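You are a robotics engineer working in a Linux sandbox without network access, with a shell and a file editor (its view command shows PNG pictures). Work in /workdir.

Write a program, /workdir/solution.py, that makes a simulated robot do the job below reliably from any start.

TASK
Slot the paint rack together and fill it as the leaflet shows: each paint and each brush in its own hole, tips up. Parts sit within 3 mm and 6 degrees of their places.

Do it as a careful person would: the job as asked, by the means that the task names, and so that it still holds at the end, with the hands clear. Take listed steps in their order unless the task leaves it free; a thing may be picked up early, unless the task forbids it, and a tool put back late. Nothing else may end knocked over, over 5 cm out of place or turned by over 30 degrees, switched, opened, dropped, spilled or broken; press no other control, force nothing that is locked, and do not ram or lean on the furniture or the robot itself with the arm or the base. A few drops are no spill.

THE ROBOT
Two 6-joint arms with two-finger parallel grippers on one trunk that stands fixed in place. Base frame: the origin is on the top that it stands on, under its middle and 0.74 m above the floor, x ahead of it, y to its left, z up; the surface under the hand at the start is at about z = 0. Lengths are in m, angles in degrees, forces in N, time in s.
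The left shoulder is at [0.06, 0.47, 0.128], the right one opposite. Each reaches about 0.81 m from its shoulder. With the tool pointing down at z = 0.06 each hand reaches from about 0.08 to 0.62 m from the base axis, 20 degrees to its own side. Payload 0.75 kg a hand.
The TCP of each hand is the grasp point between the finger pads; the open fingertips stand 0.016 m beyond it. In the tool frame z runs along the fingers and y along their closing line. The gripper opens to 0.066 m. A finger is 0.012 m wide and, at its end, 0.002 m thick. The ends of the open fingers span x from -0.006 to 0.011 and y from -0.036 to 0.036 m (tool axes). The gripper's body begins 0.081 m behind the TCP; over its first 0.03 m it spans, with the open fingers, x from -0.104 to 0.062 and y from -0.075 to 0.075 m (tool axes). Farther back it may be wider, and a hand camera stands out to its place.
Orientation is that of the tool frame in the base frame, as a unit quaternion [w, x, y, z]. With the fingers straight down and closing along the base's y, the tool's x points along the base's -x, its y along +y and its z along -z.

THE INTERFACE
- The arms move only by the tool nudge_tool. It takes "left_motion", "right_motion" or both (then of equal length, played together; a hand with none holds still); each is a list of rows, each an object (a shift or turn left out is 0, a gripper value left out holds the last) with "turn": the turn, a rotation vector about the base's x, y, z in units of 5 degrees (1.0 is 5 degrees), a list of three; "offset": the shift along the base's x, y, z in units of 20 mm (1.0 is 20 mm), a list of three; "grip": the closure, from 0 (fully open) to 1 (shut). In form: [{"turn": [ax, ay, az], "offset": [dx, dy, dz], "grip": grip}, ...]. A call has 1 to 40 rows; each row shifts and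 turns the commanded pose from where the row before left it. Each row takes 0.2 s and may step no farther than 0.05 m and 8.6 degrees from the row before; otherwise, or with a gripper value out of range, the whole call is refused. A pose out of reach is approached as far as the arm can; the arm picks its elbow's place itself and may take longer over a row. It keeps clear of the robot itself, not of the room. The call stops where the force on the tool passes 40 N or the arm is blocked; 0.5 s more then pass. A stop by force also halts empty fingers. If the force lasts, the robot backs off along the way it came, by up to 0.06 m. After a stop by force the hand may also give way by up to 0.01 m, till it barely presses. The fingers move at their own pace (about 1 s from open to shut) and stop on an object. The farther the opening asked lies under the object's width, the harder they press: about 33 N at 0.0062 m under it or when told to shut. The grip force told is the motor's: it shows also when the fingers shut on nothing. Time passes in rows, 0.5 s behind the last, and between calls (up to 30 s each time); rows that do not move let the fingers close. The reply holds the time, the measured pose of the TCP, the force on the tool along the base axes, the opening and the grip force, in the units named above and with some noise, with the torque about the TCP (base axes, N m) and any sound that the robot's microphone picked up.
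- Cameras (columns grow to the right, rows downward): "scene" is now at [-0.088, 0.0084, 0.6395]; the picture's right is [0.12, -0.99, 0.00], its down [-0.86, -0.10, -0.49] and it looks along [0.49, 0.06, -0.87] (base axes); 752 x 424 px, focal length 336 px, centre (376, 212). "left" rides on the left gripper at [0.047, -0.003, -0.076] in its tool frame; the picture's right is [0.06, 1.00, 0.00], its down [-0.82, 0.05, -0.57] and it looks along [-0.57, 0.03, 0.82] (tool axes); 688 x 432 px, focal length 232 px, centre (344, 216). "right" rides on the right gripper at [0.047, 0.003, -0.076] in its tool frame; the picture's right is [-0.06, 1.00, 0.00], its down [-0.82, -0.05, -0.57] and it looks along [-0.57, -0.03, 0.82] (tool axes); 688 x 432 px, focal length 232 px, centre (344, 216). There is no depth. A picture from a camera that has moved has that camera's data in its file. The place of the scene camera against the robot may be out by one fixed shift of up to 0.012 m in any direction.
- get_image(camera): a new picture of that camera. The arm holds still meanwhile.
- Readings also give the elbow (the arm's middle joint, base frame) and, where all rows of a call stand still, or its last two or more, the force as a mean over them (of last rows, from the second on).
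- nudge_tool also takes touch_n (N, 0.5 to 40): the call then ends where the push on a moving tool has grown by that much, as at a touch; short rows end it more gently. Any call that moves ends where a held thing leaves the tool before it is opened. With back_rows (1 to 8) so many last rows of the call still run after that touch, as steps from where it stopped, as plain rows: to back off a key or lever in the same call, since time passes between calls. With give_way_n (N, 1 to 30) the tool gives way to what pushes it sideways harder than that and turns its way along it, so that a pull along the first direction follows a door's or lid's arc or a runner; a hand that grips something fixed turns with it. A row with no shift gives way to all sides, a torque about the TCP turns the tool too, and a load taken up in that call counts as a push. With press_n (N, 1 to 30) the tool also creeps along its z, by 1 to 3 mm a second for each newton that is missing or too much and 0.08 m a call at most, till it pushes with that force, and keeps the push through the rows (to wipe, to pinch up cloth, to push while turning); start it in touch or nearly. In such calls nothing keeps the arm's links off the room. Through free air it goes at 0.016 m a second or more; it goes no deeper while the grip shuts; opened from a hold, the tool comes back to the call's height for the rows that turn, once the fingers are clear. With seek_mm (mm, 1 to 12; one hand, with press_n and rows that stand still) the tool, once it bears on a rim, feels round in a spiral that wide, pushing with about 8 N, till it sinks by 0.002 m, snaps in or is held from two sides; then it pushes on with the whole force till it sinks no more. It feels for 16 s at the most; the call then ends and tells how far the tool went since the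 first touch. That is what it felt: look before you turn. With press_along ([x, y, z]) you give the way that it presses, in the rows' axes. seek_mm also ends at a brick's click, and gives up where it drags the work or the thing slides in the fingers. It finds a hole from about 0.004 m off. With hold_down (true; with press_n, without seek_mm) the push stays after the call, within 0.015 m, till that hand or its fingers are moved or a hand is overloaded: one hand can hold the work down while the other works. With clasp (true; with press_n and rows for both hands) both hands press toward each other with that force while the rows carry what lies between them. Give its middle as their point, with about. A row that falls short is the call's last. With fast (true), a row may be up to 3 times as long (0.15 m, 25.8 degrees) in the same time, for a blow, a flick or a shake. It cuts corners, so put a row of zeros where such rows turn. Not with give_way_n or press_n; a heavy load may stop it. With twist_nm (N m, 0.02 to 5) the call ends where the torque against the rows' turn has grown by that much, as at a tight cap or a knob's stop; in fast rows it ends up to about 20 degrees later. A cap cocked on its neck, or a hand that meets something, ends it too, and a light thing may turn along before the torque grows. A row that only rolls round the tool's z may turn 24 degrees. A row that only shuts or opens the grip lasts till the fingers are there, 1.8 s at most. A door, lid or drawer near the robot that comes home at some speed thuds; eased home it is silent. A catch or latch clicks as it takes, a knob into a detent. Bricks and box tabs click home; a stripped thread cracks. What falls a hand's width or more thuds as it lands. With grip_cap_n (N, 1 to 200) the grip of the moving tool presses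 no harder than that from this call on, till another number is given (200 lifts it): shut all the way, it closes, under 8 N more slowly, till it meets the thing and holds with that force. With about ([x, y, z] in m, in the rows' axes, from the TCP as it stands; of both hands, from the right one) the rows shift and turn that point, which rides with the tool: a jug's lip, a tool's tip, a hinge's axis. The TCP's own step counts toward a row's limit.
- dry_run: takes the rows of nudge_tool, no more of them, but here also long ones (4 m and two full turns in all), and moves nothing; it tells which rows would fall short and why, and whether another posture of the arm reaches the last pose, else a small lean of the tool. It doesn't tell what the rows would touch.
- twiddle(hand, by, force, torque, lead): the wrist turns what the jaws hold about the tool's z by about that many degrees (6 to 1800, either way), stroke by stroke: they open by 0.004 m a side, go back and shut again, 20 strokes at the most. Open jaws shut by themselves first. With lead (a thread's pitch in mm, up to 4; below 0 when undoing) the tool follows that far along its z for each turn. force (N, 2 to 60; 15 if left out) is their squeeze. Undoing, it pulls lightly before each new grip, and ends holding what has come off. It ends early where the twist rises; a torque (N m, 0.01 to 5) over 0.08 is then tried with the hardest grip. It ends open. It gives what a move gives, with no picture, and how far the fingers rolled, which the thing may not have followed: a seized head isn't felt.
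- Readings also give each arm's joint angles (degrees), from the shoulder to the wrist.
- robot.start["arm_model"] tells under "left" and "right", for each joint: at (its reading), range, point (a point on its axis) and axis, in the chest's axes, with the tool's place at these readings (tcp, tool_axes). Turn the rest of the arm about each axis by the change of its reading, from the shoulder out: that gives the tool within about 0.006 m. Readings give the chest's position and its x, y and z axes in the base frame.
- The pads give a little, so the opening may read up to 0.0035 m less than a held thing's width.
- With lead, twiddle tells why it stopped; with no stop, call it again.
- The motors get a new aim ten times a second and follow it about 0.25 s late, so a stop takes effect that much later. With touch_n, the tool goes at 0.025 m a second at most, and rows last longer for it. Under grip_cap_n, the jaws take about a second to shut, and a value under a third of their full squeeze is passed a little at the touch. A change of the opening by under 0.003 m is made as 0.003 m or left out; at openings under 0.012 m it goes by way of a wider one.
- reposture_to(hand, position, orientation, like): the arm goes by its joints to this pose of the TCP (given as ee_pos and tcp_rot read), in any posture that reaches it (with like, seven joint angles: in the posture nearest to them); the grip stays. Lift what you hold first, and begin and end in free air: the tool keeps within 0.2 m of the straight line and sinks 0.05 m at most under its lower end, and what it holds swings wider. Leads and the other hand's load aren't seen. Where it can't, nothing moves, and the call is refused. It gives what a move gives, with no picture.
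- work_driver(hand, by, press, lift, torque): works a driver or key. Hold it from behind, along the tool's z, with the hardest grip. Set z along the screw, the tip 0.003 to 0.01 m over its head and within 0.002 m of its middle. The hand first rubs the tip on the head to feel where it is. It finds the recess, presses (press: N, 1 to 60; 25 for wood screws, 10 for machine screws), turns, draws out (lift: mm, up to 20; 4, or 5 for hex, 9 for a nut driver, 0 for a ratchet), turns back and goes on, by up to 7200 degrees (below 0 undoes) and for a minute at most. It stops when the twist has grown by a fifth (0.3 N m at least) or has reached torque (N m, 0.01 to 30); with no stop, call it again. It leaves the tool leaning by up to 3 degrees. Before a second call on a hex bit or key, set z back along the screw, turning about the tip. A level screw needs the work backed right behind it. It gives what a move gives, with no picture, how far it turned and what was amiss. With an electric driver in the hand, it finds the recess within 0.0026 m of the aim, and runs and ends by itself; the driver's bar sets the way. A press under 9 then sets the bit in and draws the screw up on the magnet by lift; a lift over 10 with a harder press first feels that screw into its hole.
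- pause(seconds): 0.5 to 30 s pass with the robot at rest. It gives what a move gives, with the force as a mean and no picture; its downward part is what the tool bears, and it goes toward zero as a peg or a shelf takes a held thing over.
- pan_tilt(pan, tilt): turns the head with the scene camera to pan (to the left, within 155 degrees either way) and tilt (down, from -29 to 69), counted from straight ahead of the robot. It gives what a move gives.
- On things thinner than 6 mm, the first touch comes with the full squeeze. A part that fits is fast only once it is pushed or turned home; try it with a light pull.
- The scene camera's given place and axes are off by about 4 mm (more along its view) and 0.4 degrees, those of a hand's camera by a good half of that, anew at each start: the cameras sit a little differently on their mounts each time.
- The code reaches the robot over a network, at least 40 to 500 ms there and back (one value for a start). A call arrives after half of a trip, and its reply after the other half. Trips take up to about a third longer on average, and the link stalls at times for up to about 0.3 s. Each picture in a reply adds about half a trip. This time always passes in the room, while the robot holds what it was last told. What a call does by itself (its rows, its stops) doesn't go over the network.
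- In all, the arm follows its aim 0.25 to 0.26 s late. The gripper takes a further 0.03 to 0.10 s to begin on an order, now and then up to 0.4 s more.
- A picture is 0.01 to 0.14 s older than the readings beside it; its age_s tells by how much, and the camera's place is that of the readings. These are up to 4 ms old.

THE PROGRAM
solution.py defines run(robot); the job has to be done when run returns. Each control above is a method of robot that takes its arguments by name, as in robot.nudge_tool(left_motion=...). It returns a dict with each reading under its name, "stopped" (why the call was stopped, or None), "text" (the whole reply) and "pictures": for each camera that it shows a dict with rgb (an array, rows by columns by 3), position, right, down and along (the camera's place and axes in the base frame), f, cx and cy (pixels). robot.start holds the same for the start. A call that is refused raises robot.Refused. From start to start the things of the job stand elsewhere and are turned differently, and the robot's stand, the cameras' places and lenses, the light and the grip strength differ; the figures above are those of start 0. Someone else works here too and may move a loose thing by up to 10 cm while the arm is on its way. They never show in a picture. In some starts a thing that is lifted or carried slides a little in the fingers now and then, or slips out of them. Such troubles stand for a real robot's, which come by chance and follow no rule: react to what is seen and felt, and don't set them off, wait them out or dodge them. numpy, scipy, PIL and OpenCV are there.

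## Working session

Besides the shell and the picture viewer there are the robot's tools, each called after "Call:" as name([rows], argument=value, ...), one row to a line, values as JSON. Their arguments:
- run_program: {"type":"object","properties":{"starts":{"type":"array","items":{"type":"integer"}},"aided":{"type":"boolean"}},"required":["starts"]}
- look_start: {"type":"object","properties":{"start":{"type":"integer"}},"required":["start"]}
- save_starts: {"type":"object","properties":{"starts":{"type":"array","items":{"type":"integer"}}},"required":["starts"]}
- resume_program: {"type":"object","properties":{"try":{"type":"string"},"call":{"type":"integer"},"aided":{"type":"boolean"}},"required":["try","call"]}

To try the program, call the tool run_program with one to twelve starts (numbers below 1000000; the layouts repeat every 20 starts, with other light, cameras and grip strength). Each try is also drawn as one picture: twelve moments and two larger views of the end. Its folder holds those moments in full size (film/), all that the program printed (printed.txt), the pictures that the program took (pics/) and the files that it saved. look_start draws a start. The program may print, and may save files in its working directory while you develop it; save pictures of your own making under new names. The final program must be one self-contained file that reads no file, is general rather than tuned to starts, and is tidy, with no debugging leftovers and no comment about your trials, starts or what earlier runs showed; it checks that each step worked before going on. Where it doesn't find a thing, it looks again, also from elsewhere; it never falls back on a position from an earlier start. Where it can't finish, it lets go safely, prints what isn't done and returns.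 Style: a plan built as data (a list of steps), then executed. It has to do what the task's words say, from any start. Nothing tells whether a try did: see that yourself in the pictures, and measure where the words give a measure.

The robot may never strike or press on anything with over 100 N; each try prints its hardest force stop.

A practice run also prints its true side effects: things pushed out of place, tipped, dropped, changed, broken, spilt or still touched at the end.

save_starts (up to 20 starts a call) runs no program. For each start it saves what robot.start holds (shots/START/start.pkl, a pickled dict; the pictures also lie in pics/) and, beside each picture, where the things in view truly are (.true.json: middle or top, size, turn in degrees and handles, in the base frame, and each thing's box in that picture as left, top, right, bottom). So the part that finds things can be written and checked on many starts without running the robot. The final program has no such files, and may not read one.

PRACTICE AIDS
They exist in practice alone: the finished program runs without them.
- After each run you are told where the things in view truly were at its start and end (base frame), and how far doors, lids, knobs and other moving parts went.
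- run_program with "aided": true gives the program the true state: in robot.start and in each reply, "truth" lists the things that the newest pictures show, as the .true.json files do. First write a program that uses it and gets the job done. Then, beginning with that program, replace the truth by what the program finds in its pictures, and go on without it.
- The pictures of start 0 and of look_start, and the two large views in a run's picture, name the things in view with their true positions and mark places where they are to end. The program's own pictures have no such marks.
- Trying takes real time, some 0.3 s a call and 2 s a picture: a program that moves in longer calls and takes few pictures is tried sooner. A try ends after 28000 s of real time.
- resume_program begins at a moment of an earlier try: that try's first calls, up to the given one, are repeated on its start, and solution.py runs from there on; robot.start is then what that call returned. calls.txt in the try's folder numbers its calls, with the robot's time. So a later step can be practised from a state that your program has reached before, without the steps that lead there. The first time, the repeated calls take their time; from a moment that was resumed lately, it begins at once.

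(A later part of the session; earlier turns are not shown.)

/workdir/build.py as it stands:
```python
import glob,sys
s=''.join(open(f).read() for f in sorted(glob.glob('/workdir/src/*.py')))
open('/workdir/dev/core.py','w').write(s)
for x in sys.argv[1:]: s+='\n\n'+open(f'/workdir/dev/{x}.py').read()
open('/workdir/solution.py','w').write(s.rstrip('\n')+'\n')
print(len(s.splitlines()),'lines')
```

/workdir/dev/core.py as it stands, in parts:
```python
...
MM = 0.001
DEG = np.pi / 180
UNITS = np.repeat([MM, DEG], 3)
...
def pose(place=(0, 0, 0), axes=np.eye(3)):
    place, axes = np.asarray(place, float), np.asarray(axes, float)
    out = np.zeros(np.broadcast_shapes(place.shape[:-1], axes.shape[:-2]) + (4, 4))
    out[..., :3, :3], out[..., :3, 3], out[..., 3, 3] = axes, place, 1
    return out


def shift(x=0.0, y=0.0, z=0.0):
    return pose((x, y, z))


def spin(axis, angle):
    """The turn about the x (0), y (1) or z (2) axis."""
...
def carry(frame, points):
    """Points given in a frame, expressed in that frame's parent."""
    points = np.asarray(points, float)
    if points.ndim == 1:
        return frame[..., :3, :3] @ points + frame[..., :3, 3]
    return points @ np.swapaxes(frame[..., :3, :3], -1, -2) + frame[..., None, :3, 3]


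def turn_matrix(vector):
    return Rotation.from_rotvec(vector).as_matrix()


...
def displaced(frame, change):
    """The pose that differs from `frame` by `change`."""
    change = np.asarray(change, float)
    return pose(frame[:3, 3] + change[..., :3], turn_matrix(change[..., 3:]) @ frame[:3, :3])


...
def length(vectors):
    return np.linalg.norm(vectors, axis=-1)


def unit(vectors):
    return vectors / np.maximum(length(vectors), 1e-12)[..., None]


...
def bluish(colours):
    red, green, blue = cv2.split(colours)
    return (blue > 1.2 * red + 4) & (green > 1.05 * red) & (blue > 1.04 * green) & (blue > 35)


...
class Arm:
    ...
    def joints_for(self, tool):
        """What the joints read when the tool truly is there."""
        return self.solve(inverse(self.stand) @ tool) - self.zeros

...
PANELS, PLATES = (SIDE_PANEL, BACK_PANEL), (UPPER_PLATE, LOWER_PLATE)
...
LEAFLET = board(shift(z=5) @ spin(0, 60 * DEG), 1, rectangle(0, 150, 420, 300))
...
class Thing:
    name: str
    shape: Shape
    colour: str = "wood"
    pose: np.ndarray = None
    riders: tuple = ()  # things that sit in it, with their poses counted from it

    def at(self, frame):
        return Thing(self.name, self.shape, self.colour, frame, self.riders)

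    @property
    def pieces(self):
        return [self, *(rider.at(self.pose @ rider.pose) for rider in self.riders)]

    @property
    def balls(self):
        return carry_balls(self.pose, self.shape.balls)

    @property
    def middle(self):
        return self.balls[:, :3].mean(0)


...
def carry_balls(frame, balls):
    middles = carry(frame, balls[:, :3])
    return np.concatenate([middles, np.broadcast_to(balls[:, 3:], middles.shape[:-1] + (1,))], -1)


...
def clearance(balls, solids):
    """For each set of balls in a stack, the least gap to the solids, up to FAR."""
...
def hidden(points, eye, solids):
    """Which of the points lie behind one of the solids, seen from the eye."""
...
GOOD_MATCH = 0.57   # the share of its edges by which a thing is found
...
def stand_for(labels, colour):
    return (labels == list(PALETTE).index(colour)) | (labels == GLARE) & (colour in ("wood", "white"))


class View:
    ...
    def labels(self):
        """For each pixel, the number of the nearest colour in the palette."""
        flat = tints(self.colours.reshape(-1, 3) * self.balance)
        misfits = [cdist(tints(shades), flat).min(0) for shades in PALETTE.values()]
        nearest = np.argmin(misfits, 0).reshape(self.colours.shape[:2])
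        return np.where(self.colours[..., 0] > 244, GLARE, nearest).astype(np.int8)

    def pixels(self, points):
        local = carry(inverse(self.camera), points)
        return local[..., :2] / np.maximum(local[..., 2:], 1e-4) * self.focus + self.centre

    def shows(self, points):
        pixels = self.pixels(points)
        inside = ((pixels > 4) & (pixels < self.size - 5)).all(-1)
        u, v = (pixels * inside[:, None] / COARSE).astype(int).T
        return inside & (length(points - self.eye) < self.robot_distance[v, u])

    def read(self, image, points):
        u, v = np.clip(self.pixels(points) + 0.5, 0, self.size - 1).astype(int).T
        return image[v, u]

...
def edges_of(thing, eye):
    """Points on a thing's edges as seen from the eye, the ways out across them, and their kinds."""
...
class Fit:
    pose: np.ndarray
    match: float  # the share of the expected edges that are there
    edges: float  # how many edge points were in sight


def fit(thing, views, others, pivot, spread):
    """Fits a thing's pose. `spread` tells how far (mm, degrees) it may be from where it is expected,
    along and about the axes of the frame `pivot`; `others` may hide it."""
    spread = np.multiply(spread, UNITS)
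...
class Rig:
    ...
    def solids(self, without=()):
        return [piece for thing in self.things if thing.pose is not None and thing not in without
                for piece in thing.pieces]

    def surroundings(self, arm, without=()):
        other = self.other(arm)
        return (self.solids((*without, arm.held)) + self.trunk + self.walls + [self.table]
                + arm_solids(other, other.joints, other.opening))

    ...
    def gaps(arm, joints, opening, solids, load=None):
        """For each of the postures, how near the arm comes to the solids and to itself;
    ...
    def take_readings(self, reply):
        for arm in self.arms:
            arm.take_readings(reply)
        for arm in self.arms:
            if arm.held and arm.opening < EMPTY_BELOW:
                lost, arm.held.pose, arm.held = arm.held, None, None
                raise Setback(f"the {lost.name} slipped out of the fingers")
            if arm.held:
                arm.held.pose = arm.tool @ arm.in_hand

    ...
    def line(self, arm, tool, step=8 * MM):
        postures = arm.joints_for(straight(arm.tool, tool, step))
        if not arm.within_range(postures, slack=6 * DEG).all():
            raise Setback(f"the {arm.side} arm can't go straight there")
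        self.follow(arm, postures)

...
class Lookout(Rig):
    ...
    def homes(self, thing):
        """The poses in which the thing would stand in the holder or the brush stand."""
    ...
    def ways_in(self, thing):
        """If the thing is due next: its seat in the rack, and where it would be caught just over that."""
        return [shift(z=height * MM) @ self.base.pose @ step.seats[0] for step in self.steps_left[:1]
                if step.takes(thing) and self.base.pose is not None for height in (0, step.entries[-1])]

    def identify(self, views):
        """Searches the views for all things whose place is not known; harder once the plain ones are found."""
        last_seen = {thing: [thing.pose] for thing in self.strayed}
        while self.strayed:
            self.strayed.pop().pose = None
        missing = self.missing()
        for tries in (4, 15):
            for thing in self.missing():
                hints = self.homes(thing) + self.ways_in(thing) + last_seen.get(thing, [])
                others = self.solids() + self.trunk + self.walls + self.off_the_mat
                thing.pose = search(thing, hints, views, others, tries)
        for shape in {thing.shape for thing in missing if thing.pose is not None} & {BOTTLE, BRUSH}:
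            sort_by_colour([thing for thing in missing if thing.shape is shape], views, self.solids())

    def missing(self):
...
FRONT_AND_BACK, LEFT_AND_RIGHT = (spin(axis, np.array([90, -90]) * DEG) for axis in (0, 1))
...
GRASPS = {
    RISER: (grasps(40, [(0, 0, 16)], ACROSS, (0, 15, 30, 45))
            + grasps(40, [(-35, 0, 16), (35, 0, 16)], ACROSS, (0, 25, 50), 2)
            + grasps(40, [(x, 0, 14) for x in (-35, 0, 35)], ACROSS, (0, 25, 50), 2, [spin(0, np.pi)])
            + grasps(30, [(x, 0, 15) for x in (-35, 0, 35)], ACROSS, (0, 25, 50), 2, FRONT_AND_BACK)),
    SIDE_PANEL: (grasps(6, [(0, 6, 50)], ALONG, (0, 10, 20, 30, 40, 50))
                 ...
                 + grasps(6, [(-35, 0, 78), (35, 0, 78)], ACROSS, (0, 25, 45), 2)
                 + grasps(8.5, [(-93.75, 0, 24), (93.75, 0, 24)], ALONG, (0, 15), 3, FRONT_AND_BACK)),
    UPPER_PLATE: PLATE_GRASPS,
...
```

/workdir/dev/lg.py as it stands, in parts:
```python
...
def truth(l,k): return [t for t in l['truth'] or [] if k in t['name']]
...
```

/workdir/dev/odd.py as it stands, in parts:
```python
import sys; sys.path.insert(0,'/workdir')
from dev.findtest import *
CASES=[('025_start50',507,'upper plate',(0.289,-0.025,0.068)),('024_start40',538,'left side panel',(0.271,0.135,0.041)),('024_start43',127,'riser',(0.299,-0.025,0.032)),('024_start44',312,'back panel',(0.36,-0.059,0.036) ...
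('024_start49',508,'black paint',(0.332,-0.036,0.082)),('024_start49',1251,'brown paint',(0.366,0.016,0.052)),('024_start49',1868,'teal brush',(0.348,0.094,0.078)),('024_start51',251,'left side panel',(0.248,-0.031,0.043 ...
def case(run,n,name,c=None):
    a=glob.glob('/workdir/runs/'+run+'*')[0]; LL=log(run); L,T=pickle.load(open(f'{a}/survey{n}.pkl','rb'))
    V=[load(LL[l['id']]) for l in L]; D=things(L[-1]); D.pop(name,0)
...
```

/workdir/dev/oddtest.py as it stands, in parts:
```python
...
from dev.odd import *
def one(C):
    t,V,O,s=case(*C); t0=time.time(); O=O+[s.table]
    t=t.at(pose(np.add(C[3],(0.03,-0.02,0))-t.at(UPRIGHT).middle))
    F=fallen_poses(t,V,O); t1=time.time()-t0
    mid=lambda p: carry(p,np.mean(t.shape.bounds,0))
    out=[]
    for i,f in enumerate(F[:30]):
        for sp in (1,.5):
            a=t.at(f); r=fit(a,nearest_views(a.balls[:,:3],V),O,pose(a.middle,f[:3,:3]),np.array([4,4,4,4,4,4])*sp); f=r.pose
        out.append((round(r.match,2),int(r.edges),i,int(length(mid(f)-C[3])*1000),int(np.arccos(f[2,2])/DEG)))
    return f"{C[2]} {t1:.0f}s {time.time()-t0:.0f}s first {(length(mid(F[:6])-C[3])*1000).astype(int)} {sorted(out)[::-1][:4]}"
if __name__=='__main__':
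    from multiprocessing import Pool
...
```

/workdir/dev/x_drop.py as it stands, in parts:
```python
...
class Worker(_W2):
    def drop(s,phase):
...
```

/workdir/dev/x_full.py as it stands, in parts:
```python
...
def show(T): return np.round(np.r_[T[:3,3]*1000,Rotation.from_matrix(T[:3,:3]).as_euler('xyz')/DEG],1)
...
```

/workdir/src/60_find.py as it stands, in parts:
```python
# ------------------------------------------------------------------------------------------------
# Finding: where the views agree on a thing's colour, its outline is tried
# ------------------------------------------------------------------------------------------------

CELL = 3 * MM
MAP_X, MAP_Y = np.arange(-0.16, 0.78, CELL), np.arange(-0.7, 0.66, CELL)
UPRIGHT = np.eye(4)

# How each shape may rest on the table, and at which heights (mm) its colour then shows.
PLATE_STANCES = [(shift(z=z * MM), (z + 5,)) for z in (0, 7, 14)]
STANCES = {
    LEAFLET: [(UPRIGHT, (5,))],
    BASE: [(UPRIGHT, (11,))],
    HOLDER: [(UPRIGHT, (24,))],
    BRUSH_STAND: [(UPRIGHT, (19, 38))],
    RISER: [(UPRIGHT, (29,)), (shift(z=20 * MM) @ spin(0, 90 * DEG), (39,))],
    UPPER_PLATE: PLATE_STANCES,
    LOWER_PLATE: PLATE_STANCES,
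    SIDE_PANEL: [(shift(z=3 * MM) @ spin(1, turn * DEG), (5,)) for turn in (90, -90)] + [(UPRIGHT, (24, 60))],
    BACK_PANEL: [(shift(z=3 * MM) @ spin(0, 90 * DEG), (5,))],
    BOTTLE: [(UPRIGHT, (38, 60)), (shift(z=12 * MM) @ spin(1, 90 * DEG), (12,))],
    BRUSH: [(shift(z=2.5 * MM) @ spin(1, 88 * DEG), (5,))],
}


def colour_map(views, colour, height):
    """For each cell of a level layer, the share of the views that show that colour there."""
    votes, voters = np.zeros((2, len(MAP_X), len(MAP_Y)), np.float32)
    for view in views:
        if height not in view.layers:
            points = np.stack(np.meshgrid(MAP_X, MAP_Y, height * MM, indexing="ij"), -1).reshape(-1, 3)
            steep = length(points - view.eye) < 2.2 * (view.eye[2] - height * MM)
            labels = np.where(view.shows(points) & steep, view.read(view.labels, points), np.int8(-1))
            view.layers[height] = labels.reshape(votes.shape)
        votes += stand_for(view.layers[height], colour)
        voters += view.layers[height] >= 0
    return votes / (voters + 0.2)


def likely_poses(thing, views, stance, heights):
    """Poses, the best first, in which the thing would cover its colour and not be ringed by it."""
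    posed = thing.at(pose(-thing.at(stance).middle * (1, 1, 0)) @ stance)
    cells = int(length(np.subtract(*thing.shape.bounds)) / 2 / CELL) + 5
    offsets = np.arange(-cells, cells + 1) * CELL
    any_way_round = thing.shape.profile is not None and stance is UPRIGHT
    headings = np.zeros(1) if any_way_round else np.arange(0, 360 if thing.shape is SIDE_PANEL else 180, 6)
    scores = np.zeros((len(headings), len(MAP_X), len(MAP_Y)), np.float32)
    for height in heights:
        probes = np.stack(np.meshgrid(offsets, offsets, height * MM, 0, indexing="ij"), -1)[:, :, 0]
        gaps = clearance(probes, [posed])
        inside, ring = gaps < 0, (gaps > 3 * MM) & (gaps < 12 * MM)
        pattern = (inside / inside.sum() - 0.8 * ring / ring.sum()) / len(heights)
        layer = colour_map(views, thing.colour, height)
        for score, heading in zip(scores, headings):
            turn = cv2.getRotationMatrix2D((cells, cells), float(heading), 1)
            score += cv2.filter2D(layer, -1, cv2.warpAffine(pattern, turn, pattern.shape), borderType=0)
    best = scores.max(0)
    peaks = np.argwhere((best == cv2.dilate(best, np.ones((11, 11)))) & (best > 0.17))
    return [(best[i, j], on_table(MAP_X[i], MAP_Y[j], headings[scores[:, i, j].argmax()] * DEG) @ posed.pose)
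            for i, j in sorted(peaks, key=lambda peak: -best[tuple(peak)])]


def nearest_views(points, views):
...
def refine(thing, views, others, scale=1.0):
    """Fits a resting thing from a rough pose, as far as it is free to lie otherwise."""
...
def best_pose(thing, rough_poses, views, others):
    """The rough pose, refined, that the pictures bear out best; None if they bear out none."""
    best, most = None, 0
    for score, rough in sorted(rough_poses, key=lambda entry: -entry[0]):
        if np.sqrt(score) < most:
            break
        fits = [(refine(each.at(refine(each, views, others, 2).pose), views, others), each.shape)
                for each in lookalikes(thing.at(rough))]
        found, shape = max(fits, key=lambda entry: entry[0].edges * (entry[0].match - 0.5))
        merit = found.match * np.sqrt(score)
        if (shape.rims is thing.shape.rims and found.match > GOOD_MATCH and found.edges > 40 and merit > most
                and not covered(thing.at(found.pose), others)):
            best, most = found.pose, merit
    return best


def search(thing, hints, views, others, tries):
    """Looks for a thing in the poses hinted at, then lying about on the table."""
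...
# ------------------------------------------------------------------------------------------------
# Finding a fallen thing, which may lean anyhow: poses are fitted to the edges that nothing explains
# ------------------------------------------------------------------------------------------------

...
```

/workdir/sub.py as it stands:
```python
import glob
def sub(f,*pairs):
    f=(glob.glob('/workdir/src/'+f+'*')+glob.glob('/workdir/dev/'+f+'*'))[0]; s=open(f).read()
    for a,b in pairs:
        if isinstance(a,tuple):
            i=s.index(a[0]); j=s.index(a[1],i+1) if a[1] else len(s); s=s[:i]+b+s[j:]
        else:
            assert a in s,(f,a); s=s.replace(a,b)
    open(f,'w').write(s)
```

```bash
cd /workdir && python3 - <<'E'
from sub import sub
s=open('src/60_find.py').read(); i=s.index('# '+'-'*96+'\n# Finding a fallen'); open('src/60_find.py','w').write(s[:i])
open('src/65_fallen.py','w').write('''# ------------------------------------------------------------------------------------------------
# Finding a fallen thing, which may lean anyhow: poses are fitted to the edges that nothing explains
# ------------------------------------------------------------------------------------------------

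DIRECTIONS = 12


def direction_of(du, dv):
    return np.round(np.arctan2(dv, du) / np.pi * DIRECTIONS).astype(int) % DIRECTIONS


def distance_maps(view, u, v, directions):
    """For each direction, how far each pixel is from the nearest of the edge points that runs about so."""
    maps = np.ones((DIRECTIONS, *view.size[::-1]), np.uint8)
    for aside in (-1, 0, 1):
        maps[(directions + aside) % DIRECTIONS, v, u] = 0
    return np.array([cv2.distanceTransform(each, cv2.DIST_L2, 3) for each in maps])


def clues(view, colour, others):
    """Where a view of the table shows the colour, and distance maps of the edges that belong neither to
    the others nor to the mat."""
    v, u = np.indices(view.size[::-1]).reshape(2, -1)
    rays = np.c_[(np.c_[u, v] - view.centre) / view.focus, np.ones(len(u))] @ view.camera[:3, :3].T
    ground = view.eye + rays * view.eye[2] / np.maximum(-rays[:, 2:], 0.1)
    backdrop = [each for each in others if each.shape is LEAFLET or each.name == "wall"]
    on_table = (view.shows(ground) & ~hidden(ground, view.eye, backdrop)).reshape(view.labels.shape)

    edges = [edges_of(each, view.eye) for each in others if each.shape in STANCES]
    points, across, _ = map(np.concatenate, zip(*edges))
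    shown = view.shows(points) & ~hidden(points, view.eye, others)
    explained = distance_maps(view, *np.round(view.pixels(points[shown])).astype(int).T,
                              direction_of(*(across[shown] @ view.camera[:3, :2]).T))
    shades = np.clip(130 * np.log(view.colours * view.balance / 40 + 1), 0, 255).astype(np.uint8)
    off_mat = cv2.dilate((~bluish(view.colours)).astype(np.uint8), np.ones((5, 5)))
    v, u = np.nonzero(cv2.Canny(shades, 30, 50, L2gradient=True) & off_mat & on_table)
    slopes = cv2.Sobel(shades, cv2.CV_32F, 1, 0, ksize=5) + 1j * cv2.Sobel(shades, cv2.CV_32F, 0, 1, ksize=5)
    normals = np.sqrt((slopes[v, u] ** 2).sum(1))
    directions = direction_of(normals.real, normals.imag)
    kept = explained[directions, v, u] > 2
    return stand_for(view.labels, colour) & on_table, distance_maps(view, u[kept], v[kept], directions[kept])


def edge_probes(shape, random, count):
    """Points on a shape's edges or its axis, the edges' directions there, and how far aside they show."""
    if shape.profile is None:
        points, along, _ = np.moveaxis(random.choice(shape.rims, count), 1, 0)
        return points, along, np.zeros((count, 1))
    heights, radii, _ = random.choice(shape.profile, count).T[..., None]
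    return heights * Z, random.choice((-1, 1), (count, 1)) * Z, radii


def fallen_poses(thing, views, others, random):
    """Rough poses, the best first, in which the thing may have come to lie near where it was last seen."""
    centre = thing.at(thing.last_seen).middle * (1, 1, 0) + 40 * MM * Z
    views = nearest_views(random.normal(centre, (0.04, 0.04, 0.01), (50, 3)), views)
    evidence = [(view, *clues(view, thing.colour, others)) for view in views]
    from_middle, size = pose(-thing.at(UPRIGHT).middle), np.ptp(thing.shape.bounds, axis=0)
    core = carry_balls(from_middle, random.choice(thing.shape.balls, 30)) * (1, 1, 1, 0)

    def merits(frames, blur):
        points, along, radii = edge_probes(thing.shape, random, int(np.clip(1e6 / len(frames), 30, 200)))
        points, along = carry(frames @ from_middle, points), carry(pose(axes=frames[:, :3, :3]), along)
        total = 0
        for view, coloured, distances in evidence:
            across = unit(np.cross(along, points - view.eye))
            u, v = np.clip(view.pixels(points + radii * across) + 0.5, 0, view.size - 1).astype(int).T
            misses = distances[direction_of(*(across @ view.camera[:3, :2]).T), v, u].T
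            total += np.maximum(1 - misses * length(points - view.eye) / view.focus / blur, 0).mean(1)
            if thing.colour != "wood":
                total += 0.6 * view.read(coloured, points + 0.6 * radii * across).mean(0)
        return total * (clearance(carry_balls(frames, core)[:, :, None], others) > -blur / 2).mean(1)

    frames = pose(random.normal(centre, (0.05, 0.05, 0.02), (50000, 3)), Rotation.random(50000, random).as_matrix())
    frames = frames[np.argsort(-merits(frames, 20 * MM))]
    for count, blur in zip(np.geomspace(3000, 100, 10).astype(int), np.geomspace(18 * MM, 4 * MM, 10)):
        slant = frames[:, :3, :3] @ (size if thing.shape.profile is None else size * Z)
        cells = np.round(np.c_[frames[:, :3, 3], slant / 2] / (20 * MM))
        frames = frames[np.sort(np.unique(cells, axis=0, return_index=True)[1])[:count]]
        steps = np.vstack([np.zeros(6), random.normal(0, 0.35 * blur, (15, 6))])
        trials = frames[:, None] @ pose(steps[:, :3], turn_matrix(2 * steps[:, 3:] / np.sqrt(size @ size - size ** 2)))
        scores = merits(trials.reshape(-1, 4, 4), blur).reshape(len(frames), -1)
        frames = trials[np.arange(len(frames)), scores.argmax(1)][np.argsort(-scores.max(1))]
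    return frames @ from_middle


def search_where_lost(thing, views, others, random):
    """The pose that the thing has been given, unless the pictures bear out a clearly better one."""
    def refined(rough):
        if thing.shape in PLATES and rough[2, 2] < 0:
            rough = rough @ shift(z=6 * MM) @ spin(0, np.pi)
        for spread in (4, 2):
            posed = thing.at(rough)
            found = fit(posed, nearest_views(posed.balls[:, :3], views), others,
                        pose(posed.middle, rough[:3, :3]), [spread] * 6)
            rough = found.pose
        return found

    to_beat = 0.06 + (GOOD_MATCH if thing.pose is None else refine(thing, views, others).match)
    fits = map(refined, fallen_poses(thing, views, others, random)[:50] if to_beat < 0.9 else [])
    fits = [found for found in fits if found.match > to_beat and found.edges > 150]
    return max(fits, key=lambda found: found.support).pose if fits else thing.pose


''')
sub('50',("""    edges: float  # how many edge points were in sight
""","""    edges: float  # how many edge points were in sight

    @property
    def support(self):
        return self.edges * (self.match - 0.5)
"""))
sub('60',("entry[0].edges * (entry[0].match - 0.5)","entry[0].support"))
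sub('30',("""    def at(self, frame):""","""    def lose(self):
        self.last_seen, self.pose = self.pose, None

    def at(self, frame):"""),("""counted from it
""","""counted from it
    last_seen: np.ndarray = None
"""))
sub('70',("""                lost, arm.held.pose, arm.held = arm.held, None, None
""","""                lost, arm.held = arm.held, None
                lost.lose()
"""))
sub('75',(("        last_seen = {thing","        for shape in {thing.shape"),'''        while self.strayed:
            self.strayed.pop().lose()
        missing, room = self.missing(), self.trunk + self.walls + self.off_the_mat + [self.table]
        for tries in (4, 15):
            for thing in self.missing():
                hints = self.homes(thing) + self.ways_in(thing) + [thing.last_seen] * (thing.last_seen is not None)
                thing.pose = search(thing, hints, views, self.solids() + room, tries)
        for thing in missing:
            if thing.last_seen is not None and thing.shape in GRASPS:
                thing.pose = search_where_lost(thing, views, self.solids([thing]) + room, self.random)
'''))
sub('80',("(0, 15), 3, FRONT_AND_BACK))","(0, 15), 3, FRONT_AND_BACK, play=4))"))
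s=open('src/65_fallen.py').read().replace('on_table','in_the_open'); open('src/65_fallen.py','w').write(s)
sub('oddtest.py',(("    t=t.at(pose","if __name__"),'''    t.last_seen=pose(np.add(C[3],(0.03,-0.02,0))-t.at(UPRIGHT).middle)
    f=search_where_lost(t,V,O,np.random.default_rng(1))
    if f is None: return C[2]+' NONE'
    r=refine(t.at(f),V,O)
    return f"{C[2]} {time.time()-t0:.0f}s err {length(carry(f,np.mean(t.shape.bounds,0))-C[3])*1000:.0f} tilt {np.arccos(f[2,2])/DEG:.0f} {r.match:.2f} {r.edges:.0f}"
'''))
E
python3 build.py x_full; export OMP_NUM_THREADS=1; python3 dev/oddtest.py
```

```text
2214 lines
upper plate 19s err 6 tilt 59 0.78 988
left side panel 16s err 3 tilt 0 0.89 400
riser 17s err 1 tilt 19 0.91 996
back panel 20s err 5 tilt 89 0.77 1339
grey paint 25s err 5 tilt 90 0.71 750
black paint NONE
brown paint 24s err 3 tilt 0 0.85 407
teal brush 22s err 3 tilt 2 0.86 668
left side panel 18s err 2 tilt 0 0.84 486
white paint NONE
```

```bash
cd /workdir && python3 - <<'E'
from sub import sub
sub('x_drop',("""                del TODO[k]; print('DROP'""","""                if phase=='kick':
                    g=np.random.default_rng(START*100+len(s.steps_left)); th=a.held; keep=a.held.pose
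                    for _ in range(30):
                        T=displaced(a.tool,g.normal(0,(10,10,0,5,5,8))*UNITS)
                        if s.gaps(a,a.joints_for(T),a.opening+.022,s.surroundings(a),a.load)>.004: s.line(a,T,4*MM); break
                del TODO[k]; print('DROP'"""),
("s.drop('lift')","s.drop('lift'); s.drop('kick')"),
("""                print('  TRUE',k,c)""","""                print('  TRUE',k,c or [(x['centre'],x['yaw'],x['tilt']) for x in s.robot.truth.values() if k in x['name']]+['old'])"""))
open('dev/drops.txt','w').write("""R=lambda ph:{k:ph for k in 'black white brown orange teal'.split()}
B=lambda w:{k:'kick' for k in w.split()}
DROPS={60:B('riser right left back'),61:B('right left back'),62:B('back lower upper'),63:B('riser left back'),64:B('back lower upper'),65:B('right back'),
66:{**R('kick'),**B('lower upper')},67:{**R('kick'),**B('lower upper')},68:B('lower upper orange teal'),69:B('riser orange teal'),70:B('upper orange teal'),71:B('grey green orange teal')}
""")
E
python3 build.py x_full x_drop
```

```text
2260 lines
```

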